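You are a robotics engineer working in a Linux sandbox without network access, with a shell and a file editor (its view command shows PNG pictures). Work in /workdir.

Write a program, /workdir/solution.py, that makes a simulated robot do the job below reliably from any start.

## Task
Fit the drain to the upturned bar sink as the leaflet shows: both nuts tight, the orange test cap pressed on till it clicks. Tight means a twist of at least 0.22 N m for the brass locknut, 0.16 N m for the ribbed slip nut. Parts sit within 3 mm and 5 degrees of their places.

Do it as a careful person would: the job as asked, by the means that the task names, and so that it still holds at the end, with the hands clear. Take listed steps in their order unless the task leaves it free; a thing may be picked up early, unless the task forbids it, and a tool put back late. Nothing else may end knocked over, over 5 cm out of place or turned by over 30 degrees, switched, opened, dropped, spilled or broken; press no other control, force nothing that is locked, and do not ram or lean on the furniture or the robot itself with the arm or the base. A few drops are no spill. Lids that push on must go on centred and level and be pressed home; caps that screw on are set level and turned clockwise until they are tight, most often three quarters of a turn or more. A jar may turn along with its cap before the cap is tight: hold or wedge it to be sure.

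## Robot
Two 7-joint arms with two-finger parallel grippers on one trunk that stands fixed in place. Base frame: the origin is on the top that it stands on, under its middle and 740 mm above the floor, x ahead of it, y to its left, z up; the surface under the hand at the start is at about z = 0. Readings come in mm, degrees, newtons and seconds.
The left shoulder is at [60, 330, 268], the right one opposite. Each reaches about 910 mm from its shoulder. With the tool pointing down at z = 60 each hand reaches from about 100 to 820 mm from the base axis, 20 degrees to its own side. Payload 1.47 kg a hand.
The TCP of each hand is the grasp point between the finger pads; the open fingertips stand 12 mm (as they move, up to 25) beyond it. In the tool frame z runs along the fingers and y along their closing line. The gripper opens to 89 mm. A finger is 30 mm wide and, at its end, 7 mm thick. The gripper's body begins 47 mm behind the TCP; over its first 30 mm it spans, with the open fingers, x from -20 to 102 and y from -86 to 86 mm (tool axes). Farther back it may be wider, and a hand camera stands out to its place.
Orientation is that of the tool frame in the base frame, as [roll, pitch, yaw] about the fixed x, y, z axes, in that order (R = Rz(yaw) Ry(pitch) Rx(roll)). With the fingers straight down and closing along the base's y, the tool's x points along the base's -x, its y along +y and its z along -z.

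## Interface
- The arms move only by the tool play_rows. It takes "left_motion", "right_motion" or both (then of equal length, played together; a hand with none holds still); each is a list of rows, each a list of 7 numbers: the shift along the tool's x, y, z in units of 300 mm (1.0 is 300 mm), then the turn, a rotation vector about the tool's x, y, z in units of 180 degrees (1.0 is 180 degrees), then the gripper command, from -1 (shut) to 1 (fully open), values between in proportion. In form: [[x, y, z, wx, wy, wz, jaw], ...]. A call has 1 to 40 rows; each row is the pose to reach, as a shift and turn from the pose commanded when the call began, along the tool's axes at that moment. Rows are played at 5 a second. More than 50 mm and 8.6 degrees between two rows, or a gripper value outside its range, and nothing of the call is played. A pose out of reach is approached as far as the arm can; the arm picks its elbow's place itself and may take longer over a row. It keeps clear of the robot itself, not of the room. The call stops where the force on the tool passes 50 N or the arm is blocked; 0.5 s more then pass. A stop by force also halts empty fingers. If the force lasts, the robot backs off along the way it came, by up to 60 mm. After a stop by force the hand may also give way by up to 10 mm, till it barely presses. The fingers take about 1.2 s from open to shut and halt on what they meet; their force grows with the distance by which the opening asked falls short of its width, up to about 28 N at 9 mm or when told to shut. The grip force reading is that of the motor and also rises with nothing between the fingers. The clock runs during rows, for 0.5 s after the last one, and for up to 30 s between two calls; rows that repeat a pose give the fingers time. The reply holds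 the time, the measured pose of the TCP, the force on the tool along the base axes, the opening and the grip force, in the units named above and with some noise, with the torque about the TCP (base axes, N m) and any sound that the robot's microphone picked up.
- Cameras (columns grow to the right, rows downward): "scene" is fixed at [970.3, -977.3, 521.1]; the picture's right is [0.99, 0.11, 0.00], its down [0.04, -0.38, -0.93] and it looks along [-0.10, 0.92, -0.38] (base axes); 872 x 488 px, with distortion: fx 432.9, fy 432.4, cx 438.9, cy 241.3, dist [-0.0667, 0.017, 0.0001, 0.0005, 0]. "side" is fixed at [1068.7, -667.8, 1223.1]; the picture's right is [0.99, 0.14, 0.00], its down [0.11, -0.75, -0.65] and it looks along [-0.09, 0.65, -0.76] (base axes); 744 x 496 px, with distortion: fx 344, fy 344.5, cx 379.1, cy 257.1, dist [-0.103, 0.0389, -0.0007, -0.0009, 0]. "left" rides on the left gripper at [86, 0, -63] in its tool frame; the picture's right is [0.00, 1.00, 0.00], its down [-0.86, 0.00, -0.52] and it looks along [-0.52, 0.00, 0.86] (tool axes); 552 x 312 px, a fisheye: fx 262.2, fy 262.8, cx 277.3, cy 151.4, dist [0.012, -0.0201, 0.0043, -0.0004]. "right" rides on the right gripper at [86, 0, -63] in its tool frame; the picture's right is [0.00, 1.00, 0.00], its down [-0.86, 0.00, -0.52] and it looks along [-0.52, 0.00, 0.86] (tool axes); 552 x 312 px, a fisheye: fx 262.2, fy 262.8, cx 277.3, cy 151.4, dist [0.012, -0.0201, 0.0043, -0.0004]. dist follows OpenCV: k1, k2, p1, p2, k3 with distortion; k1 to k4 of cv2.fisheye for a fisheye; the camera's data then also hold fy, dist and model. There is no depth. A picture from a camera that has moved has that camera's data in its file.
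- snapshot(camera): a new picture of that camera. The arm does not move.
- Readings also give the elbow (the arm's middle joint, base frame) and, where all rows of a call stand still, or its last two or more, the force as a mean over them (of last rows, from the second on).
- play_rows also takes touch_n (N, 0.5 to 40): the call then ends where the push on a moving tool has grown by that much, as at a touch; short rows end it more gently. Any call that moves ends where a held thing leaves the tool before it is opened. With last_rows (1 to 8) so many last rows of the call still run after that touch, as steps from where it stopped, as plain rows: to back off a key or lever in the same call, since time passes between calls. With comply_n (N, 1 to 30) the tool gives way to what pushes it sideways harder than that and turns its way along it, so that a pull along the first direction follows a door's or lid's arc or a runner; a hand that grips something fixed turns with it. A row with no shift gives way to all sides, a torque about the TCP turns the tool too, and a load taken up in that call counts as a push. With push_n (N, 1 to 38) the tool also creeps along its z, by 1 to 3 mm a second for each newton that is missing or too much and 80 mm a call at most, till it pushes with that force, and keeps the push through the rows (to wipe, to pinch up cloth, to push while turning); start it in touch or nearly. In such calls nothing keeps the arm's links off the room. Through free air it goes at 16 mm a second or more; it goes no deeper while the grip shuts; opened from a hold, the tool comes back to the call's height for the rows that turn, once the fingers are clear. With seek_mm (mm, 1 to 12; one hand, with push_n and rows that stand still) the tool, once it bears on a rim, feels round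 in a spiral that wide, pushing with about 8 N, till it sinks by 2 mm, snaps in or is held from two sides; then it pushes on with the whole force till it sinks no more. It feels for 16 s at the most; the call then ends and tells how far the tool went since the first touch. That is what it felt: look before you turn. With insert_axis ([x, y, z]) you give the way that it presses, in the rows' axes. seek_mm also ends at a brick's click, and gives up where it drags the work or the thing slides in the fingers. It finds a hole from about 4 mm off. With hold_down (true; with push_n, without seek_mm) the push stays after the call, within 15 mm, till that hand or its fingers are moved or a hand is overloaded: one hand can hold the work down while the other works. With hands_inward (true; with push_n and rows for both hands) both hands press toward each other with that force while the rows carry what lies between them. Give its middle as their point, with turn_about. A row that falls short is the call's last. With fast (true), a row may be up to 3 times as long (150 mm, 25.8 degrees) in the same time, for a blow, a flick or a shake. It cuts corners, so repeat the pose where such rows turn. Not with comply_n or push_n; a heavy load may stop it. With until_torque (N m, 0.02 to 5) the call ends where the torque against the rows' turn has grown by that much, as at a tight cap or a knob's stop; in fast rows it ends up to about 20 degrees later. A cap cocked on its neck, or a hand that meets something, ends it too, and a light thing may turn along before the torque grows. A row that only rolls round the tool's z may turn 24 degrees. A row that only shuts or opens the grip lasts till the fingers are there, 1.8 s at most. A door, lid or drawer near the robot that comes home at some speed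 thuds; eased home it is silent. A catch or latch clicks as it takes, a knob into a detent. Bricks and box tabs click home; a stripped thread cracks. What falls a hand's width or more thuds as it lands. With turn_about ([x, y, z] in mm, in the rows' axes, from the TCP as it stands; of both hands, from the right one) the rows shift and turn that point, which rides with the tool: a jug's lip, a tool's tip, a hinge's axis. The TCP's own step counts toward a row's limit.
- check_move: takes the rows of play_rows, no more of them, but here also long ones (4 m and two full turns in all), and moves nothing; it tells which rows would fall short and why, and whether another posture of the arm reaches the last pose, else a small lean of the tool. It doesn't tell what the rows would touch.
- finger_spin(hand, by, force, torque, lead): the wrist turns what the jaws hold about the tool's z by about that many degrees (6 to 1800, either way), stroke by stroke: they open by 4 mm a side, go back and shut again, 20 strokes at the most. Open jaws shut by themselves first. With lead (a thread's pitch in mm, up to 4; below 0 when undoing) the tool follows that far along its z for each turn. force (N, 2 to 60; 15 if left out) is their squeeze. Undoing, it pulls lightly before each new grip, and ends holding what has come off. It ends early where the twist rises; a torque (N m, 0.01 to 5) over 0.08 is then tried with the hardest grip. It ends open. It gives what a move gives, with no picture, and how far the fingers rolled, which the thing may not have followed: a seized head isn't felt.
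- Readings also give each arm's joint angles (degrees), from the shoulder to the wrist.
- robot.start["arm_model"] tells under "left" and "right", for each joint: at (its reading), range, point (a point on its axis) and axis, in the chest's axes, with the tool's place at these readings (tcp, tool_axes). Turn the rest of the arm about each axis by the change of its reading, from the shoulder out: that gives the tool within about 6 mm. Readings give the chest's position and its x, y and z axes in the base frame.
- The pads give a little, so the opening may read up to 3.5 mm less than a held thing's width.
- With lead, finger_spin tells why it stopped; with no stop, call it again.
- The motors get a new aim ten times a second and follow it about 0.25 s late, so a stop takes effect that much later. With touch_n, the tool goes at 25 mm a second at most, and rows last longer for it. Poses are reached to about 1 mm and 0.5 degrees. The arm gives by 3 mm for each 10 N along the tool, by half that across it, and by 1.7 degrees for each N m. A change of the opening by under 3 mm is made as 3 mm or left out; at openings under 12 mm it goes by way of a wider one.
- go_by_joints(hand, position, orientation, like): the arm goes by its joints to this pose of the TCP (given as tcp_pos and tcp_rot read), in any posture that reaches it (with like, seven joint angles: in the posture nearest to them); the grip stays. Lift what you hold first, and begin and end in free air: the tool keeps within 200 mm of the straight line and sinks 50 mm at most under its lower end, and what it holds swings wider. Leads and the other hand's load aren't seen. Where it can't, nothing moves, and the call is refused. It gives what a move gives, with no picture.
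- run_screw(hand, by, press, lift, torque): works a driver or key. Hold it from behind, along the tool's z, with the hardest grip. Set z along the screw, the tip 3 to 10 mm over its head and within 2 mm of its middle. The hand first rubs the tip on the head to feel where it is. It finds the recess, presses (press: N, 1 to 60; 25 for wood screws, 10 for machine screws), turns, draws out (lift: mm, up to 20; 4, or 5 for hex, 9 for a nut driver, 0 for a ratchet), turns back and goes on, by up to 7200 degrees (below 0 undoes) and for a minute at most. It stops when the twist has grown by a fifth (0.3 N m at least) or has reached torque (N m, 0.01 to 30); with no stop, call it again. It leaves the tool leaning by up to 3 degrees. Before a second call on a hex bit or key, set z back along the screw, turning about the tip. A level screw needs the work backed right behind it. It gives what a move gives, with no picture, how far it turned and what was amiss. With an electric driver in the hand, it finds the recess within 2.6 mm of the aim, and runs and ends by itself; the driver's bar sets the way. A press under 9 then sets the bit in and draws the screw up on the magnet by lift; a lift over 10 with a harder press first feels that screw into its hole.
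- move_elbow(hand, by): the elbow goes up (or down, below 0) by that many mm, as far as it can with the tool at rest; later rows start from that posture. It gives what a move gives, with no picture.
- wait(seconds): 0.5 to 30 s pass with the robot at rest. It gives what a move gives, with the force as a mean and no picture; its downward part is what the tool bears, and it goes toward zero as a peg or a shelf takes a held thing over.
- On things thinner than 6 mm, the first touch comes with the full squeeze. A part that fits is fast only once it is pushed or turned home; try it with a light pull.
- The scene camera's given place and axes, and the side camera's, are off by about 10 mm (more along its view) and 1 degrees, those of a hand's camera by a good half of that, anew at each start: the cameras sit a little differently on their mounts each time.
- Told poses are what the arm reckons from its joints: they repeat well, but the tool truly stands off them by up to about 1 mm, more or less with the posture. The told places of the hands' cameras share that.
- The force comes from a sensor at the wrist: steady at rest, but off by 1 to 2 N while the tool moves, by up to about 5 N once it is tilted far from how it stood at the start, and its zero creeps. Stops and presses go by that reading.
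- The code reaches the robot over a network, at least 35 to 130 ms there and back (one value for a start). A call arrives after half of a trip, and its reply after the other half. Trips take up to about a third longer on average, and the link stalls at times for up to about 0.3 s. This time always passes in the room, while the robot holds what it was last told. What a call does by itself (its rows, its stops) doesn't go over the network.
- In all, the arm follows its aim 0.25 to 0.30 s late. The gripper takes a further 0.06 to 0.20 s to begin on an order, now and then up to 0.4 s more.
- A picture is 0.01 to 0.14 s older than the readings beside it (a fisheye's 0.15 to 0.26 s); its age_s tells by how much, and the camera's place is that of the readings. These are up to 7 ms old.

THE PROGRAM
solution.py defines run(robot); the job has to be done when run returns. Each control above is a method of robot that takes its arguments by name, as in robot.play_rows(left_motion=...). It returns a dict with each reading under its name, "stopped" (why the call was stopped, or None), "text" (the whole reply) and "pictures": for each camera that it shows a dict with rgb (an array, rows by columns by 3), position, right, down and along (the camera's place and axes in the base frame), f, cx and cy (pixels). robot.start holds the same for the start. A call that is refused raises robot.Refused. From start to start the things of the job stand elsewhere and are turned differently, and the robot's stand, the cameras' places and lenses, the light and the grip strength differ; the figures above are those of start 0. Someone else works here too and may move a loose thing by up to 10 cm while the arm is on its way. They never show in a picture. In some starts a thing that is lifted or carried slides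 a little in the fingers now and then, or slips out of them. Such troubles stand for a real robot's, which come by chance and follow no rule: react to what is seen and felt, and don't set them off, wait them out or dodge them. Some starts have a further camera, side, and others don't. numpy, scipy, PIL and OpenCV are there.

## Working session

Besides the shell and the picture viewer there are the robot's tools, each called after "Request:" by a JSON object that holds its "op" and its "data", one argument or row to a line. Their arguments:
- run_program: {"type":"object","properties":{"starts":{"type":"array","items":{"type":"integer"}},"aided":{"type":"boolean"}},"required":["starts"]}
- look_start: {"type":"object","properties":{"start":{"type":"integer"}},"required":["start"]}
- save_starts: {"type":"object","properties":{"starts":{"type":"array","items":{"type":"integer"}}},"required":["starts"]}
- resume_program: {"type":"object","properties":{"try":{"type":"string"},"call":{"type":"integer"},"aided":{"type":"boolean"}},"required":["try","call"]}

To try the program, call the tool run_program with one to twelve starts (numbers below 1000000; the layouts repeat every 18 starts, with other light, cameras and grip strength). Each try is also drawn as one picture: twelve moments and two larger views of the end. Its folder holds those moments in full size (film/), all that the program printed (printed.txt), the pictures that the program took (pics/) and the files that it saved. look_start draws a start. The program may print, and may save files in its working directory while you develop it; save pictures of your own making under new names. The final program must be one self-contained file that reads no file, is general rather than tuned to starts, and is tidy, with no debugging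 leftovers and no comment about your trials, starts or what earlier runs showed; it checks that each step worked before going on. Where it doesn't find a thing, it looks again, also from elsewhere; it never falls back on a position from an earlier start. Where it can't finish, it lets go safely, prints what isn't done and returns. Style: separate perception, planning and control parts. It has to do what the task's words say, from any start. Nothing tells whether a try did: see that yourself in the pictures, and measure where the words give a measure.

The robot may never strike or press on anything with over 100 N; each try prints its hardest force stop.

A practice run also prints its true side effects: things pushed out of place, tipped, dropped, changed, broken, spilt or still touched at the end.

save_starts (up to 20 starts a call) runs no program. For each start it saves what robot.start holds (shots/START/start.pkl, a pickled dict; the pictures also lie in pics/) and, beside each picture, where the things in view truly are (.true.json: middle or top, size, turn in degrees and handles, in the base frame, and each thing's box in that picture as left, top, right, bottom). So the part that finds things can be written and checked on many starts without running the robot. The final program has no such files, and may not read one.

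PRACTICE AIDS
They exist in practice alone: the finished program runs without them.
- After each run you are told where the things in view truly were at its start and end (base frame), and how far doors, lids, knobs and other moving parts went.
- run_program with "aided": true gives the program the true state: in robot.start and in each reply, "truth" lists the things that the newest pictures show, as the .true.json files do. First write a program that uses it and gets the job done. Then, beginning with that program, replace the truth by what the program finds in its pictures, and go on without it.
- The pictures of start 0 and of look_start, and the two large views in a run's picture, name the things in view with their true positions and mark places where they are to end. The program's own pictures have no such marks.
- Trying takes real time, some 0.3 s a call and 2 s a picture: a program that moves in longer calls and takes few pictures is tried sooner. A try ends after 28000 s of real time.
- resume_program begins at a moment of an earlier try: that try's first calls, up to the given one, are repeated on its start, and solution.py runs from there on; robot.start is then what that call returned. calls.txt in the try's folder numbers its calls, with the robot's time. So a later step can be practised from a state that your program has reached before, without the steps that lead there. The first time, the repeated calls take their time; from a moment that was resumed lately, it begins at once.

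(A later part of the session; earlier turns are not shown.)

```bash
cd /workdir; tail -n 14 src/b_parts.py; head -n 12 src/c_view.py; cat src/c_x_find.py src/c_y_close.py
```

```text
    (10.8, -6.25), (13.7, -6.25), (13.7, -1.2), (19, -1.2), (19, 1.2), (13.7, 1.2), (13.7, 4.6), (12.3, 6.25), (10.8, 6.25)]),
    "white", 38, (3.5, 0.5), (139, 144), 141.25, 141.25, play=1.2)
TAILPIECE = Part("tailpiece", Shape([(14.5, -37.5), (18.9, -37.5), (18.9, -36.5), (15.75, -36.5), (15.75, 37.5), (14.5, 37.5)]),
                 "brass", 32, (14.0, -2.0), (177.5, 182.5), 180, 180, band=20, flat=(0, 92.4, 180), play=1.4)
SLIP_NUT = Part("slip nut", Shape([(22.2, -9.1), (23.7, -9.1), (23.7, 8.5), (16.45, 8.5), (16.45, 5.6), (22.2, 5.6)]),
                "white", 50, (5.5, -1.0), (150, 200), 149, 140)
CAP = Part("test cap", Shape([(16.5, -9.7), (19.75, -9.7), (19.75, 8.3), (18, 10.3), (0, 10.3), (0, 7.5), (16.5, 7.5)]),
           "orange", 39, (6.0, -2.0), (210, 217), 213, 212)
PARTS = [GASKET, FRICTION_RING, LOCKNUT, WASHER, TAILPIECE, SLIP_NUT, CAP]
THREADS = {LOCKNUT: Thread(0.42, 0.3, 0, 3.0, (270, 180, 90), 18), SLIP_NUT: Thread(0.34, 0.25, -38, 8.0, (120, 90, 60), 6)}
RINGS, RAIL_TOP, BOARD_TOP = PARTS[:3], 21.0, 9.0
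LEVELS = (0.0, BOARD_TOP, RAIL_TOP, BOWL_TOP)
BOARD_HALF, PEGS, PEG_HALF = vec(85, 95, BOARD_TOP), (vec(-40, -48, 0), vec(40, 48, 0)), vec(15, 15, 29)
BOARD = Sheet([BOARD_HALF * (x, y, 1) for x, y in ((1, -1), (1, 1), (-1, 1), (-1, -1))], 10)


class View:
    """A picture from a hand: its fisheye lens, the camera's place, and the fingers and arms that hide things in it."""

    def __init__(self, picture, tool, opening, screens=(), wood=None):
        self.image = picture["rgb"].astype(np.float32)
        self.focal = vec(picture["f"], picture.get("fy", picture["f"]))
        self.middle = vec(picture["cx"], picture["cy"])
        self.dist = [*picture["dist"][::-1], 1.0]
        axes = np.column_stack([picture["right"], picture["down"], picture["along"]])
        self.told = self.frame = Pose(np.array(picture["position"], float), Rotation.from_matrix(axes).as_matrix())


COLOURS = {
    "black": lambda red, yellow, light: ramp(light, -0.35, -0.75) * ramp(np.maximum(red, yellow), 0.18, 0.06),
    "red": lambda red, yellow, light: ramp(red - yellow, 0.08, 0.22) * ramp(yellow, 0.22, 0.08) * ramp(red, 0.05, 0.15),
    "orange": lambda red, yellow, light: ramp(red, 0.15, 0.28) * ramp(yellow, -0.06, 0.06) * ramp(red - 0.6 * yellow, -0.02, 0.08),
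    "brass": lambda red, yellow, light: ramp(yellow - red, 0.08, 0.2) * ramp(yellow, 0.02, 0.1),
    "white": lambda red, yellow, light: ramp(red + yellow, -0.07, -0.18) * ramp(light, -1.1, -0.6)}


@dataclass
class Sighting:
    pose: Pose
    score: float  # colour contrast plus agreement of the edges, each 0 to 1


def colour_map(view, colour, wood):
    return COLOURS[colour](*np.moveaxis(view.tones - wood, 2, 0)).astype(np.float32)


def steel_map(view, part):
    """For each pixel: how much it has the part's colour and stands out from the smooth steel round it."""
    size = part.shape.radius * view.focal[0] / max(view.frame.centre[2] - BOWL_TOP, 90)
    steel = cv2.medianBlur(view.image.astype(np.uint8), 2 * int(1.8 * size) + 1)
    change = np.abs(np.log((cv2.GaussianBlur(view.image, (0, 0), 0.6) + 8) / (steel + 8.0))).max(axis=2)
    return colour_map(view, part.colour, view.wood) * ramp(change, 0.04, 0.12).astype(np.float32)


def local_wood(view, bench_mask):
    """For each pixel, the tones of the bare wood around it."""
    change = view.tones - view.wood
    weight = bench_mask * np.exp(-np.sum((change / vec(0.12, 0.1, 0.6)) ** 2, axis=2, dtype=np.float32))
    total = cv2.blur(np.dstack([change * weight[..., None], weight]).astype(np.float32), (71, 71))
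    return view.wood + total[..., :3] / (total[..., 3:] + 0.03)


def evidence(shape, pose, view, colours, shifts, others=()):
    """For each shift in the picture: the colour contrast of the shape with its surroundings, and its outline."""
    outline = Outline(shape, pose, view, others)
    surface = pose.place(shape.surface(pose.local(view.frame.centre)))
    seen = unobstructed(surface, view, others)
    if np.sum(seen) < max(6, 0.3 * len(seen)) or np.sum(outline.outer) < 10:
        return np.zeros(len(shifts)), None
    margin = 1.5 + 1.5 * view.focal[0] / np.linalg.norm(pose.centre - view.frame.centre)
    beyond = (outline.pixels + margin * outline.normals)[outline.outer]
    inside, outside = (sample(colours, pixels[:, None] + shifts).mean(axis=0) for pixels in (view.project(surface[seen]), beyond))
    return inside - outside, outline


def judge(shape, pose, view, colours, others=()):
    contrast, outline = evidence(shape, pose, view, colours, np.zeros((1, 2)), others)
    return Sighting(pose, contrast[0] + outline.agreement() if outline else 0.0)


def best_move(shape, pose, view, colours, moves, others=()):
    """The best of the poses that the moves lead to."""
    shifts = view.project(pose.centre + moves) - view.project(pose.centre)
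    contrast, outline = evidence(shape, pose, view, colours, shifts, others)
    scores = contrast + outline.support(shifts) if outline else contrast
    return Sighting(Pose(pose.centre + moves[np.argmax(scores)], pose.axes), scores.max())


def disc(radius, step):
    grid = step * np.arange(-int(radius / step), int(radius / step) + 1)
    return np.array([(x, y, 0) for x in grid for y in grid if np.hypot(x, y) <= radius])


def resting_axes(part, any_way):
    """Ways in which a part may lie; with `any_way`, also those that only a fall would leave it in."""
    tilts = [(0, 1)] + ([(92, 24)] if part is TAILPIECE else [] if part in RINGS else [(20, 6)])
    if any_way and part is not TAILPIECE:
        tilts += [(20, 6), (45, 10)] if part in RINGS else [(45, 10)] if part is WASHER else [(180, 1), (90, 12)]
    spins = (0, 15, 30) if part.shape.flats else (0,)
    return [turn(heading(360 * i / count), tilt) @ turn(UP, spin) for tilt, count in tilts for i in range(count) for spin in spins]


def colour_spots(part, view, colours, level, count=4):
    """Pixels at the middles of the patches that have the part's colour and about its size."""
    size = part.shape.radius * view.focal[0] / (view.frame.centre[2] - level)
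    blurred = cv2.GaussianBlur(colours, (0, 0), 0.7 * size)
    rows, columns = np.nonzero((blurred == ndimage.maximum_filter(blurred, int(2 * size) + 1)) & (blurred > 0.04))
    return np.column_stack([columns, rows])[np.argsort(-blurred[rows, columns])[:count]].astype(float)


def sight_at(part, view, colours, pixel, levels, any_way=False):
    """The part's likeliest pose near a pixel, resting on one of the levels."""
    shape, found = part.shape, []
    for level, axes in itertools.product(levels, resting_axes(part, any_way)):
        centre = view.ground(pixel, level - shape.lowest(Pose(np.zeros(3), axes)))
        step = max(np.linalg.norm(centre - view.frame.centre) / view.focal[0], 1.5)
        edge_on = abs(unit(centre - view.frame.centre) @ axes[:, 2]) < 0.4  # it would then match any straight line
        if not edge_on or axes[2, 2] > 0.99 or part is TAILPIECE:
            found.append(best_move(shape, Pose(centre, axes), view, colours, disc(shape.radius + 4, step)))
    found = sorted(found, key=lambda sighting: -sighting.score)[:4]
    tilt = 2 if part in RINGS and not any_way else 8
    poses = [sighting.pose for sighting in found] + ([found[0].pose.reversed()] if 60 < found[0].pose.tilt < 120 else [])
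    fitted = [fit(shape, pose, [view], (6, 6, 3, tilt, tilt, 10), reaches=(3, 2, 2, 1.5)) for pose in poses]
    return max((judge(shape, pose, view, colours) for pose in fitted), key=lambda sighting: sighting.score)


def sight_loose(part, view, cell, any_way=False):
    """Sightings of a part that lies on the bench."""
    ground = view.ground(view.coarse_pixels(), 10.0)
    local = cell.bench.local(ground)
    bare = np.all((local[..., :2] < 0) & (local[..., :2] > -vec(BENCH_DEPTH, BENCH_WIDTH)), axis=-1)
    for block in cell.screens():
        bare &= ~block.hides(ground, view.frame.centre)
    bare = view.full_size(bare) & view.open_pixels
    colours = colour_map(view, part.colour, local_wood(view, bare)) * bare
    levels = ((RAIL_TOP, 4.0) if any_way else (RAIL_TOP,)) if part in RINGS else (4.0,)
    return [sight_at(part, view, colours, pixel, levels, any_way) for pixel in colour_spots(part, view, colours, 0.0)]


def sight_on_sink(part, view, cell):
    """Sightings of a part that has fallen on the top of the bowl or on the rim round it."""
    colours, found = steel_map(view, part) * view.open_pixels, []
    for level, half in ((BOWL_TOP, BOWL_HALF), (2.0, RIM_HALF + 10)):
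        ground = view.ground(view.coarse_pixels(), level + 5)
        inside = np.all(np.abs(cell.sink.local(ground)[..., :2]) < half, axis=-1)
        inside &= ~(SPIGOT.bounds(cell.sink) if level == BOWL_TOP else cell.bowl(-8)).hides(ground, view.frame.centre)
        spots = colour_spots(part, view, colours * view.full_size(inside), level)
        found += [sight_at(part, view, colours, pixel, (level,), any_way=True) for pixel in spots]
    return [sighting for sighting in found if gap_xy(sighting.pose.centre, cell.sink.centre) > 12]


def rail_bearing(view, ring):
    """The way the rails run under a ring: that of the stripes seen through its hole."""
    points = ring.centre + disc(19.0, 0.7)
    points = points[view.shows(points)]
    light = sample(view.tones, view.project(points))[:, 2]

    def striping(angle):
        bins = np.round((points - ring.centre) @ heading(angle + 90) + 20).astype(int)
        return np.sum(np.bincount(bins, light - light.mean()) ** 2 / np.maximum(np.bincount(bins), 1))

    return max(range(180), key=striping)


def likeness(shape, pose, view, colours, others=()):
    """A sighting scored by how much of the shape shows its colour, plus the agreement of its edges."""
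    surface = pose.place(shape.surface(pose.local(view.frame.centre)))
    surface = surface[unobstructed(surface, view, others)]
    outline = Outline(shape, pose, view, others)
    if len(surface) < 3 or len(outline.points) < 9:
        return Sighting(pose, 0.0)
    return Sighting(pose, float(sample(colours, view.project(surface)).mean()) + outline.agreement())


def best_fit(part, view, starts, slack, axes=np.eye(3), others=()):
    """The best fit from several starts, each a pose and a handicap for how unlikely it is."""
    colours = colour_map(view, part.colour, view.wood)

    def fitted(start, reaches):
        pose = fit(part.shape, start[0], [view], slack, others, axes, reaches=reaches)
        sighting = likeness(part.shape, pose, view, colours, others)
        return sighting.score - start[1], sighting, start

    rough = sorted((fitted(start, (4, 2.5)) for start in starts[1:]), key=lambda found: -found[0])
    starts = starts[:1] + [start for _, _, start in rough[:4]]
    return max((fitted(start, (4, 3, 2, 1.5, 1.5)) for start in starts), key=lambda found: found[0])[1]


def sight_held(part, view, held):
    """The part between the fingers, in the tool frame. It may have slid along the pads, mostly downward, or swung."""
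    pose, closing = held.carried_by(view.tool), view.tool.axes[:, 1]
    sideways = unit(np.cross(UP, closing))
    axes = np.column_stack([sideways, closing, np.cross(sideways, closing)])
    slides = [(x, z, 0) for x in (0, -2, 2, -4, 4, -7, 7) for z in (0, -3, 3, 6, 10)]
    slides += [(0, z, angle) for z in (0, 5) for angle in (-20, -10, 10, 20)]
    starts = [(pose.nudged(vec(x, 0, z, 0, angle, 0), axes), 0.04 * abs(x) + 0.008 * abs(z) + 0.005 * abs(angle)) for x, z, angle in slides]
    found = best_fit(part, view, starts, (1.5 if part is TAILPIECE else 0.3, 0.7, 1.5, 0.3, 3, 0.3), axes)
    return Sighting(found.pose.within(view.tool), found.score)


def sight_stack(view, cell, others=()):
    """The sink's place from the spigot and all that is on it, and how well the picture bears it out."""
    stack = Assembly([(shape, pose.within(cell.sink)) for shape, pose in cell.stack()])
    starts = [cell.sink, slide_onto(stack, cell.sink, view, 12, others)]
    poses = [fit(stack, pose, [view], (3, 3, 0.01, 0.01, 0.01, 0.01), others, reaches=(3, 2, 1.5)) for pose in starts]
    outlines = [Outline(stack, pose, view, others) for pose in poses]
    found = [Sighting(pose, outline.agreement() if len(outline.points) > 30 else 0.0) for pose, outline in zip(poses, outlines)]
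    return found[0] if found[0].score > found[1].score - 0.03 else found[1]


def sight_on_stack(part, view, cell, expected):
    """The part on the spigot: where it is expected, or hung up higher, level or aslant."""
    others = [(shape, pose) for shape, pose in cell.stack() if shape is not part.shape]
    play, handicap = (0.2, 0.2) if part is SLIP_NUT else (0.6, 0.08)
    rise, tilt = (9.5, 18) if part in RINGS else (4, 13)
    hung = [expected.raised(height) for height in (4, 8, 14, -5, -9)]
    hung += [expected.nudged(vec(0, 0, rise, *(tilt * heading(angle)))) for angle in range(0, 360, 30)]
    starts = [(expected, 0.0)] + [(pose, handicap) for pose in hung]
    return best_fit(part, view, starts, (play, play, 1.5, 1.5, 1.5, 5), others=others)


def rest_on(shape, pose, level, views, tilt_slack):
    """The best fit among the poses that rest on a level."""
    for reaches in ((3, 2), (2, 1.5)):
        ray = pose.centre - views[-1].frame.centre
        pose = Pose(pose.centre - (shape.lowest(pose) - level) * ray / ray[2], pose.axes)
        pose = fit(shape, pose, views, (3, 3, 0.1, tilt_slack, tilt_slack, 5), reaches=reaches)
    return pose


def refine(part, pose, views, cell):
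    """The pose of a loose part from close views. It most likely lies flat on one of the levels, or else leans on one."""
    shape = part.shape
    free = fit(shape, pose, views, (5, 5, 3, 5, 5, 10))
    found = [(free, 0.1)]
    for start, tilt_slack, handicap in ((part.flattened(free), 0.05, 0.0), (free, 2.0, 0.05)):
        levels = [level for level in LEVELS if abs(level - shape.lowest(start)) < 10]
        found += [(rest_on(shape, start, level, views, tilt_slack), handicap) for level in levels]
    scores = [agreement(shape, at, views) - handicap - 0.2 * ramp(shape.depth_in(at, cell.tops()), 1.5, 5.0) for at, handicap in found]
    return found[np.argmax(scores)][0]


def sight_again(part, view, expected, cell):
    """A loose part in a close view, looked for near where it is expected."""
    on_steel = cell.rim(300).distance(expected.centre) < 10
    colours = steel_map(view, part) if on_steel else colour_map(view, part.colour, view.wood)
    step = np.linalg.norm(expected.centre - view.frame.centre) / view.focal[0] * 1.5
    guesses = [expected, expected.reversed()] if 60 < expected.tilt < 120 else [expected]
    guesses += [best_move(part.shape, pose, view, colours, disc(24, step)).pose for pose in guesses]
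    levels = [level for level in LEVELS if abs(level - part.shape.lowest(expected)) < 14]
    if levels:
        any_way = expected.tilt > 40 and part is not TAILPIECE
        guesses.append(sight_at(part, view, colours, view.project(guesses[-1].centre), levels, any_way).pose)
    found = [judge(part.shape, refine(part, pose, [view], cell), view, colours) for pose in guesses]
    return max(found, key=lambda sighting: sighting.score)
```

```bash
cd /workdir; cat src/d_kin.py src/e_plan.py
```

```text
# Capsules round the right arm's links at zero joint angles: link, two ends (from the shoulder), radius.
LINK_CAPSULES = [
    (0, (0, 30, 0), (0, 85, 0), 48), (1, (0, 85, 0), (0, 85, 85), 47), (1, (0, 85, 85), (0, 0, 110), 48),
    (1, (0, 0, 110), (0, 0, 200), 46), (2, (0, 0, 200), (52, 0, 293), 46), (2, (52, 0, 293), (52, -75, 293), 45),
    (3, (52, -75, 293), (-15, -75, 360), 43), (3, (-15, -75, 360), (-25, 0, 385), 43),
    (3, (-25, 0, 385), (-25, 0, 476), 42), (4, (-25, 0, 476), (-25, -55, 570), 41),
    (4, (-25, -55, 570), (-25, -55, 635), 41), (5, (-25, 0, 635), (-101, 0, 635), 41),
    (5, (-101, 0, 635), (-101, 0, 732), 41)]
# Capsules round the hand in the tool frame: body, knuckles, camera, its bracket, the box opposite.
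HAND_CAPSULES = [
    ((0, 0, -150), (0, 0, -88), 42), ((0, -68, -62), (0, 68, -62), 19), ((88, -12, -66), (88, 12, -66), 20),
    ((40, 0, -100), (85, 0, -75), 15), ((-45, 0, -105), (-45, 0, -85), 22)]
# Capsules round the open fingers and what they may hold; these count only on the way through free air.
FINGER_CAPSULES = [((0, -55, -45), (0, -48, 8), 16), ((0, 55, -45), (0, 48, 8), 16), ((0, 0, 10), (0, 0, 30), 32)]
JOINT_MARGIN = 9.0
JOINT_SWEEP = vec(1, 1, 0.8, 0.8, 0.4, 0.4, 0.2)


def balls_along(a, b, radius):
    return np.linspace(a, b, int(np.linalg.norm(np.subtract(b, a)) / (0.7 * radius)) + 2)


class Kinematics:
    """One arm's chain of joints and the spheres that enclose it; postures are rows of seven angles."""

    def __init__(self, start, hand):
        model = start["arm_model"][hand]
        origin, chest = np.array(start["chest position"], float), np.array(start["chest axes"], float).T
        self.points = np.array(model["point"], float) @ chest.T + origin
        self.axes = unit(np.array(model["axis"], float)) @ chest.T
        self.limits = np.array(model["range"], float) + vec(JOINT_MARGIN, -JOINT_MARGIN)
        rot, shift = (a[0] for a in self.frames(-np.array([model["at"]], float)))
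        self.points = np.einsum("jab,jb->ja", rot, self.points) + shift
        self.axes = np.einsum("jab,jb->ja", rot, self.axes)
        self.tcp = rot[6] @ (chest @ model["tcp"] + origin) + shift[6]
        self.tool = Rotation.from_matrix(rot[6] @ chest @ np.array(model["tool_axes"], float).T).as_matrix()
        self.shoulder = self.points[0]
        mirror = vec(1, 1 if hand == "right" else -1, 1)
        self.capsules = [(link, self.shoulder + mirror * a, self.shoulder + mirror * b, r) for link, a, b, r in LINK_CAPSULES]
        self.capsules += [(6, self.tcp + self.tool @ a, self.tcp + self.tool @ b, r) for a, b, r in HAND_CAPSULES + FINGER_CAPSULES]
        balls = [(link, centre, r) for link, a, b, r in self.capsules for centre in balls_along(a, b, r)]
        self.ball_link, self.ball_centre, self.ball_radius = (np.array(column) for column in zip(*balls))
        self.finger_ball_count = sum(len(balls_along(*capsule)) for capsule in FINGER_CAPSULES)
        self.column = Block.capsule(at_height(self.shoulder, 0), self.shoulder, 55)

    def frames(self, postures):
        count = len(postures)
        rot, shift = np.empty((count, 7, 3, 3)), np.empty((count, 7, 3))
        r, s = np.tile(np.eye(3), (count, 1, 1)), np.zeros((count, 3))
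        for j in range(7):
            k = np.cross(np.eye(3), self.axes[j])
            angle = np.radians(postures[:, j])[:, None, None]
            step = np.eye(3) + np.sin(angle) * k + (1 - np.cos(angle)) * (k @ k)
            s = s + np.einsum("nab,nb->na", r, self.points[j] - step @ self.points[j])
            r = r @ step
            rot[:, j], shift[:, j] = r, s
        return rot, shift

    def pose(self, posture):
        rot, shift = self.frames(np.atleast_2d(posture))
        return Pose(rot[0, 6] @ self.tcp + shift[0, 6], rot[0, 6] @ self.tool)

    def step_to(self, postures, tool):
        """One least-motion step of each posture towards a tool pose, and the error (mm) before it."""
        rot, shift = self.frames(postures)
        tcp = rot[:, 6] @ self.tcp + shift[:, 6]
        error = np.hstack([(tool.centre - tcp) / 1000, np.radians(turn_between(rot[:, 6] @ self.tool, tool.axes))])
        axes = np.einsum("njab,jb->nja", rot, self.axes)
        levers = (tcp[:, None] - np.einsum("njab,jb->nja", rot, self.points) - shift) / 1000
        jacobian = np.concatenate([np.cross(axes, levers), axes], axis=2)
        gram = np.swapaxes(jacobian, 1, 2) @ jacobian + 1e-5 * np.eye(6)
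        step = np.degrees((jacobian @ np.linalg.solve(gram, error[..., None]))[..., 0])
        step /= np.maximum(np.abs(step).max(axis=1, keepdims=True) / 25.0, 1.0)
        return postures + step, np.linalg.norm(error * vec(1000, 1000, 1000, 200, 200, 200), axis=1)

    def in_range(self, postures):
        return np.all((postures > self.limits[:, 0]) & (postures < self.limits[:, 1]), axis=-1)

    def may_reach(self, tool):
        return np.linalg.norm(tool.centre - 269 * tool.axis - self.shoulder) < 725

    def postures_for(self, tool):
        """A spread of elbow-up postures that all put the tool at this pose."""
        sign = self.axes[0, 2]
        aim = bearing(tool.centre - 269 * tool.axis - self.shoulder)
        wrist = wrap(sign * (aim - bearing(np.cross(tool.axes[:, 1], -UP))))
        seeds = np.array([(first, lean, wrap(sign * aim - first), 110, 0, 70, wrist)
                          for first in range(-165, 166, 15) for lean in (-45, -15, 15, 45)], float)
        for _ in range(14):
            seeds, error = self.step_to(seeds, tool)
        seeds = wrap(seeds)
        seeds = seeds[(error < 0.5) & self.in_range(seeds) & (seeds[:, 3] > 30) & (np.abs(seeds[:, 4]) < 120)]
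        return seeds[np.unique(np.round(seeds[:, :3] / 7), axis=0, return_index=True)[1]]

    def follow(self, postures, start, end):
        """The postures (steps by starts by joints) that rows between two poses lead through, and which arrive."""
        trail, good = [], np.ones(len(postures), bool)
        for tool in poses_between(start, end, 25, 10):
            for _ in range(3):
                postures, error = self.step_to(postures, tool)
            good &= (error < 1.0) & np.all((postures > self.limits[:, 0] - 4) & (postures < self.limits[:, 1] + 4), axis=1)
            trail.append(postures)
        return np.array(trail), good

    def balls(self, postures):
        rot, shift = self.frames(postures)
        return np.einsum("nsab,sb->nsa", rot[:, self.ball_link], self.ball_centre) + shift[:, self.ball_link]

    def blocks(self, posture, margin=15.0):
        """This arm as obstacles for the other one."""
        rot, shift = (a[0] for a in self.frames(np.array([posture], float)))
        return [self.column] + [Block.capsule(rot[j] @ a + shift[j], rot[j] @ b + shift[j], r + margin)
                                for j, a, b, r in self.capsules]

    def gaps(self, postures, blocks, fingers=True):
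        """For each posture, its gap to the arm's own base and to each of the blocks."""
        used = slice(None if fingers else -self.finger_ball_count)
        balls, radii, links = self.balls(postures)[:, used], self.ball_radius[used], self.ball_link[used]
        low, high = balls.min(axis=0), balls.max(axis=0)
        gaps = np.full((len(postures), len(blocks) + 1), 100.0)
        for i, block in enumerate(blocks):
            extent = np.abs(block.axes) @ block.half + block.radius + 100.0
            close = np.all((block.centre + extent > low) & (block.centre - extent < high), axis=1)
            if close.any():
                gaps[:, i] = (block.distance(balls[:, close]) - radii[close]).min(axis=1)
        far, near = links >= 4, links <= 1
        squares = np.sum(balls ** 2, axis=2)
        own = np.sqrt(squares[:, far, None] + squares[:, None, near] - 2 * balls[:, far] @ np.swapaxes(balls[:, near], 1, 2))
        own = np.minimum((own - radii[near]).min(axis=2), self.column.distance(balls[:, far])) - radii[far] - 10.0
        gaps[:, -1] = own.min(axis=1)
        return np.minimum(gaps, 100.0)

    def shoulder_room(self, start, blocks):
        """A test for postures: whether the upper arm can get to them from the start without squeezing past a block."""
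        def cell_of(postures):
            return tuple(np.round((postures[..., :2] + (180, 120)) / 3).astype(int).T)

        balls, radii = self.upper_arm
        free = np.min([(block.distance(balls) - radii).min(axis=1) for block in blocks], axis=0).reshape(121, 81) > 13
        nearest = ndimage.distance_transform_edt(~free, return_distances=False, return_indices=True)
        regions = ndimage.label(free)[0]
        own = regions == regions[tuple(nearest[(slice(None), *cell_of(start))])]
        return lambda postures: own[cell_of(postures)]

    @cached_property
    def upper_arm(self):
        """Centres and radii of the upper arm's spheres, for the first two joints in steps of three degrees."""
        postures = np.array([(first, second, 0, 0, 0, 0, 0) for first in range(-180, 181, 3) for second in range(-120, 121, 3)], float)
        return self.balls(postures)[:, self.ball_link <= 1], self.ball_radius[self.ball_link <= 1]

    def clearance(self, postures, blocks, fingers=True):
        return self.gaps(postures, blocks, fingers).min(axis=1)


def poses_between(start, end, step, degrees):
    """Evenly spaced tool poses after `start` up to `end`, on a straight line."""
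    change = np.concatenate([end.centre - start.centre, turn_between(start.axes, end.axes)])
    count = int(max(np.linalg.norm(change[:3]) / step, np.linalg.norm(change[3:]) / degrees)) + 1
    return [start.nudged(change * (i + 1) / count) for i in range(count)]


def joint_line(a, b):
    return a + (b - a) * np.linspace(0, 1, int(np.abs(b - a).max() / 2.5) + 2)[:, None]


def find_route(kin, start, goal, blocks, margin, tries=1500):
    """Postures from start to goal whose joint-space segments keep the margin, or None (RRT-connect)."""
    ends = np.array([start, goal])
    allowance = np.minimum(kin.clearance(ends, blocks) - 1.0, margin)

    def clear_count(line):
        away = np.abs(line[:, None] - ends).max(axis=2)
        need = np.minimum((allowance + 0.6 * np.maximum(away - 3.0, 0.0)).min(axis=1), margin)
        bad = np.flatnonzero(kin.clearance(line, blocks) < need)
        return bad[0] if len(bad) else len(line)

    def is_clear(a, b):
        line = joint_line(a, b)
        return clear_count(line) == len(line)

    def grow(tree, target):
        nodes = np.array([node for node, _ in tree])
        parent = int(np.argmin(((nodes - target) ** 2) @ vec(4, 4, 2, 2, 0.5, 0.5, 0.1)))
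        line = joint_line(nodes[parent], target)
        count = clear_count(line)
        if count < len(line) and count < 4:
            return None
        tree.append((line[-1] if count == len(line) else line[count - 2], parent))
        return count == len(line)

    def trace(tree):
        index, nodes = len(tree) - 1, []
        while index is not None:
            node, index = tree[index]
            nodes.append(node)
        return nodes

    if is_clear(start, goal):
        return [goal]
    random = np.random.default_rng(1)
    trees = [(start, None)], [(goal, None)]
    for attempt in range(tries):
        first, second = trees[attempt % 2], trees[1 - attempt % 2]
        seed = first[random.integers(len(first))][0] if random.random() < 0.6 else start + (goal - start) * random.random()
        target = np.clip(seed + random.normal(size=7) * vec(30, 18, 35, 20, 20, 20, 20), *kin.limits.T)
        if grow(first, target) is not None and grow(second, first[-1][0]):
            route = trace(trees[0])[::-1] + trace(trees[1])[1:]
            break
    else:
        return None
    for _ in range(120):
        if len(route) < 3:
            break
        i, j = np.sort(random.choice(len(route) - 1, 2, replace=False))
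        a, b = (route[k] + (route[k + 1] - route[k]) * random.random() for k in (i, j))
        if is_clear(a, b):
            route = route[:i + 1] + [a, b] + route[j + 1:]
    short, i = [], 0
    while i < len(route) - 1:
        i = next(j for j in range(len(route) - 1, i, -1) if j == i + 1 or is_clear(route[i], route[j]))
        short.append(route[i])
    return short


def evenly_spaced(route, count):
    lengths = np.concatenate([[0], np.cumsum(np.linalg.norm(np.diff(route, axis=0) * JOINT_SWEEP, axis=1) + 1e-6)])
    return np.column_stack([np.interp(np.linspace(0, lengths[-1], count), lengths, joint) for joint in np.transpose(route)])


def widen(kin, route, blocks, count=33, rounds=120):
    """The route, pushed away from the blocks like an elastic band."""
    route = evenly_spaced(route, count)
    smoothing = np.linalg.inv(np.eye(count - 2) * 5 - 2 * np.eye(count - 2, k=1) - 2 * np.eye(count - 2, k=-1))
    for pace in np.linspace(2.0, 0.2, rounds):
        probes = route[1:-1, None] + np.vstack([np.zeros(7), 0.3 * np.eye(7)])
        gaps = kin.gaps(probes.reshape(-1, 7), blocks).reshape(count - 2, 8, -1)
        urge = np.exp(-np.maximum(gaps[:, :1], 5.0) / 9.0)
        push = np.sum((gaps[:, 1:] - gaps[:, :1]) / 0.3 * urge, axis=2) + 0.02 * np.diff(route, 2, axis=0)
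        step = smoothing @ push / JOINT_SWEEP
        route[1:-1] = np.clip(route[1:-1] + pace * step / max(np.abs(step).max(), 0.2), *kin.limits.T)
        route = evenly_spaced(route, count)
    return route


class Setback(Exception):
    """A step did not work out; it may be tried again."""


class NoWay(Setback):
    """No safe way was found to make a move, and it was not made."""


def leaflet_face(leaflet):
    """Frame at the middle of the leaflet's top edge: y along that edge, z down the slope."""
    down = unit(vec(LEAFLET_FRONT - LEAFLET_BACK, 0, -LEAFLET_HEIGHT))
    return Pose(vec(LEAFLET_BACK, 0, LEAFLET_HEIGHT), frame_on(down)).carried_by(leaflet)


@dataclass
class Cell:
    """What has been seen of the workplace."""
    bench: Pose = None    # front left corner of the top; x points out at the front
    leaflet: Pose = None  # middle of its footprint; x points the way it faces
    sink: Pose = None     # middle of the spigot's top
    board: Pose = None    # middle of the footprint of the board with the two pegs
    loose: dict = field(default_factory=dict)
    fitted: dict = field(default_factory=dict)
    unhooked: bool = False
    rail_passed: bool = False

    def stack(self):
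        """The spigot and what is on it, as (shape, pose), lowest first."""
        return [(SPIGOT, self.sink)] + [(part.shape, pose) for part, pose in self.fitted.items()]

    def stack_top(self):
        return max(pose.centre[2] + shape.high for shape, pose in self.stack())

    def centre_on_stack(self, part, height):
        yaw = bearing(self.fitted.get(part, self.sink).axes[:, 0])
        self.fitted[part] = Pose(at_height(self.sink.centre, height), turn(UP, yaw))

    def rests_well(self, part):
        """Whether the part lies level round the spigot, no higher than it does when let go there."""
        pose = self.fitted[part]
        return part.seat - 2.8 < pose.centre[2] < part.rest + 2.8 and pose.tilt < 6 and gap_xy(pose.centre, self.sink.centre) < 3

    def is_seated(self, part):
        return self.rests_well(part) and self.fitted[part].centre[2] < part.seat + 2.8

    def rail(self, rise=0.0):
        """The rod that stands out from the stud behind the bench; with `rise`, also the air above it."""
        return Block(self.bench.place(vec(-700, -330, 458 + rise / 2)), vec(0, 190, rise / 2), self.bench.axes, 10.0)

    def room_blocks(self):
        blocks = [Block.capsule((-30, 0, 80), (-175, 0, 700), 32)]
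        if self.bench is not None:
            stud = Block(self.bench.place(vec(-690, 342, 500)), vec(50, 490, 1000), self.bench.axes)
            lamp = Block(self.bench.place(vec(-1085, -328, 400)), vec(90, 120, 400), self.bench.axes)
            blocks += [self.rail(300.0 * self.rail_passed), stud, lamp]
        return blocks

    def leaflet_blocks(self):
        if self.leaflet is None:
            return [Block(vec(200, 15, 0), vec(100, 285, LEAFLET_HEIGHT + 5))]
        face, length = leaflet_face(self.leaflet), np.hypot(LEAFLET_FRONT - LEAFLET_BACK, LEAFLET_HEIGHT)
        return [Block(face.place(vec(0, 0, length / 2)), vec(3, LEAFLET_HALF, length / 2), face.axes),
                Block(face.centre, vec(0, LEAFLET_HALF, 0), face.axes, 15.0),
                Block(self.leaflet.place(vec(-35, 0, 50)), vec(60, LEAFLET_HALF, 50), self.leaflet.axes)]

    def bowl(self, margin=0.0):
        half = vec(BOWL_HALF - 20, BOWL_HALF - 20, BOWL_TOP - 20)
        return Block(at_height(self.sink.centre, 0), half, self.sink.axes, 20.0 + margin)

    def screens(self):
        """The big things that hide the bench top."""
        return [self.rim(10), self.bowl(), *self.leaflet_blocks()]

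    def solid_blocks(self, leaflet=True):
        """What the arms keep off at all times. The hand works close to bench and bowl, so these are drawn small."""
        work = [] if self.sink is None else [Block(vec(0, 0, -20), vec(2000, 2000, 10)), self.bowl(-10)]
        return self.room_blocks() + work + (self.leaflet_blocks() if leaflet else [])

    def part_blocks(self, but=None):
        pegs = [] if self.board is None else [Block(self.board.place(peg), PEG_HALF, cylinder=True) for peg in PEGS]
        return pegs + [part.shape.bounds(pose) for part, pose in self.loose.items() if part != but]

    def board_blocks(self):
        return [] if self.board is None else [Block(self.board.centre, BOARD_HALF, self.board.axes)]

    def tops(self):
        """The bench and the board on it, which loose parts lie on."""
        return [Block(vec(0, 0, -50), vec(2000, 2000, 50)), *self.board_blocks()]

    def rim(self, height):
        return Block(at_height(self.sink.centre, 0), vec(RIM_HALF, RIM_HALF, height), self.sink.axes)

    def is_free(self, points, margin):
        """Whether the points lie on the bare bench top, this far from its edges and from all that stands on it."""
        local = self.bench.local(points)[..., :2]
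        on_bench = np.all((local < -2 * margin) & (local > 2 * margin - vec(BENCH_DEPTH, BENCH_WIDTH)))
        blocks = [self.rim(BOWL_TOP), *self.board_blocks(), *self.part_blocks(), *self.leaflet_blocks()]
        return on_bench and all(block.distance(points).min() > margin for block in blocks)

    def move_sink(self, pose):
        self.fitted = {part: at.within(self.sink).carried_by(pose) for part, at in self.fitted.items()}
        self.sink = pose

    def air_blocks(self):
        """What is kept clear of on the way from one place to another."""
        if self.sink is None:
            return [Block(np.zeros(3), vec(2000, 2000, 150))]
        column = Block.capsule(at_height(self.sink.centre, 0), at_height(self.sink.centre, self.stack_top() - 20), 30)
        return [Block(np.zeros(3), vec(2000, 2000, 45)), self.bowl(15), column] + self.part_blocks()


def hand_gap(tool, opening, blocks):
    """Smallest gap between the hand, with the fingers this far open, and the blocks."""
    centres, radii = finger_balls(opening)
    for a, b, radius in HAND_CAPSULES:
        balls = balls_along(a, b, radius)
        centres, radii = np.vstack([centres, balls]), np.append(radii, [radius] * len(balls))
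    return min((block.distance(tool.place(centres)) - radii).min() for block in blocks)


@dataclass
class Option:
    """One way to do a step: the first pose is reached through free air, the others by straight moves."""
    cost: float
    poses: list
    scope: float = 0.0  # of a grasp: mm that the hand may stop short; of a wrench: degrees in a stroke


@dataclass
class Plan:
    cost: float
    arm: object
    posture: np.ndarray
    option: Option


class Planner:
    """Chooses arm, posture and route so that nothing but the fingers comes near anything."""
    SAFE_GAP, GOOD_GAP = 12.0, 40.0

    def __init__(self, cell, arms):
        self.cell, self.arms = cell, arms

    def other(self, arm):
        return next(other for other in self.arms if other is not arm)

    def blocks_for(self, arm, leaflet=True):
        other = self.other(arm)
        return self.cell.solid_blocks(leaflet) + other.kin.blocks(other.posture)

    def gaps_along(self, arm, postures, poses, blocks):
        """For each posture at the first pose: the arm's least gap on straight moves through the rest."""
        gaps = arm.kin.clearance(postures, blocks, fingers=False)
        for start, end in zip(poses, poses[1:]):
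            trail, good = arm.kin.follow(postures, start, end)
            along = arm.kin.clearance(trail.reshape(-1, 7), blocks, fingers=False).reshape(len(trail), -1)
            gaps, postures = np.where(good, np.minimum(gaps, along.min(axis=0)), -100.0), trail[-1]
        return gaps

    def rate(self, arm, option, blocks, in_room):
        """The best posture for an option, as a plan, or None."""
        if not all(arm.kin.may_reach(pose) for pose in option.poses):
            return None
        postures = arm.kin.postures_for(option.poses[0])
        if len(postures):
            postures = postures[(arm.kin.clearance(postures, blocks) > self.SAFE_GAP) & in_room(postures)]
        if not len(postures):
            return None
        gaps = self.gaps_along(arm, postures, option.poses, blocks)
        postures, gaps = postures[gaps > self.SAFE_GAP], gaps[gaps > self.SAFE_GAP]
        if not len(postures):
            return None
        ways = np.linspace(arm.posture, postures, 10)[1:-1]
        way_gaps = arm.kin.clearance(ways.reshape(-1, 7), blocks).reshape(len(ways), -1).min(axis=0)
        other = self.other(arm)
        elbow_gaps = self.gaps_along(arm, postures, option.poses, other.kin.blocks(other.posture)[:10])
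        costs = (option.cost + 0.6 * np.maximum(self.GOOD_GAP - gaps, 0) + np.clip(15 - way_gaps, 0, 30)
                 + np.clip(30 - elbow_gaps, 0, 60)
                 + 0.1 * np.maximum(50 - postures[:, 3], 0) + 0.03 * np.abs(postures[:, 4])
                 + np.abs(postures - arm.posture) @ vec(0.03, 0.03, 0.02, 0.0, 0.02, 0.0, 0.01))
        return Plan(costs.min(), arm, postures[np.argmin(costs)], option)

    def plans(self, options, arms, leaflet=True, keep_off=()):
        """Yields workable plans, the best first. An arm that is in the way is expected to make room."""
        blocks, found = self.cell.solid_blocks(leaflet) + list(keep_off), []
        fixed = self.cell.room_blocks() + self.cell.leaflet_blocks()
        rooms = [arm.kin.shoulder_room(arm.posture, fixed) for arm in arms]
        for option in sorted(options, key=lambda option: option.cost):
            while found and found[-1].cost < option.cost + 3.0:
                yield found.pop()
            rated = [self.rate(arm, option, blocks + [self.other(arm).kin.column], room) for arm, room in zip(arms, rooms)]
            found = sorted(found + [plan for plan in rated if plan], key=lambda plan: -plan.cost)
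        yield from reversed(found)

    def least_cost(self, options, arms):
        return next((plan.cost for plan in self.plans(options, arms)), np.inf)

    def route(self, arm, posture):
        blocks = self.blocks_for(arm) + self.cell.air_blocks()
        for margin, tries in ((30, 150), (20, 400), (12, 800), (7, 1500)):
            route = find_route(arm.kin, arm.posture, posture, blocks, margin, tries)
            if route:
                return route
        raise NoWay("no route was found")
```

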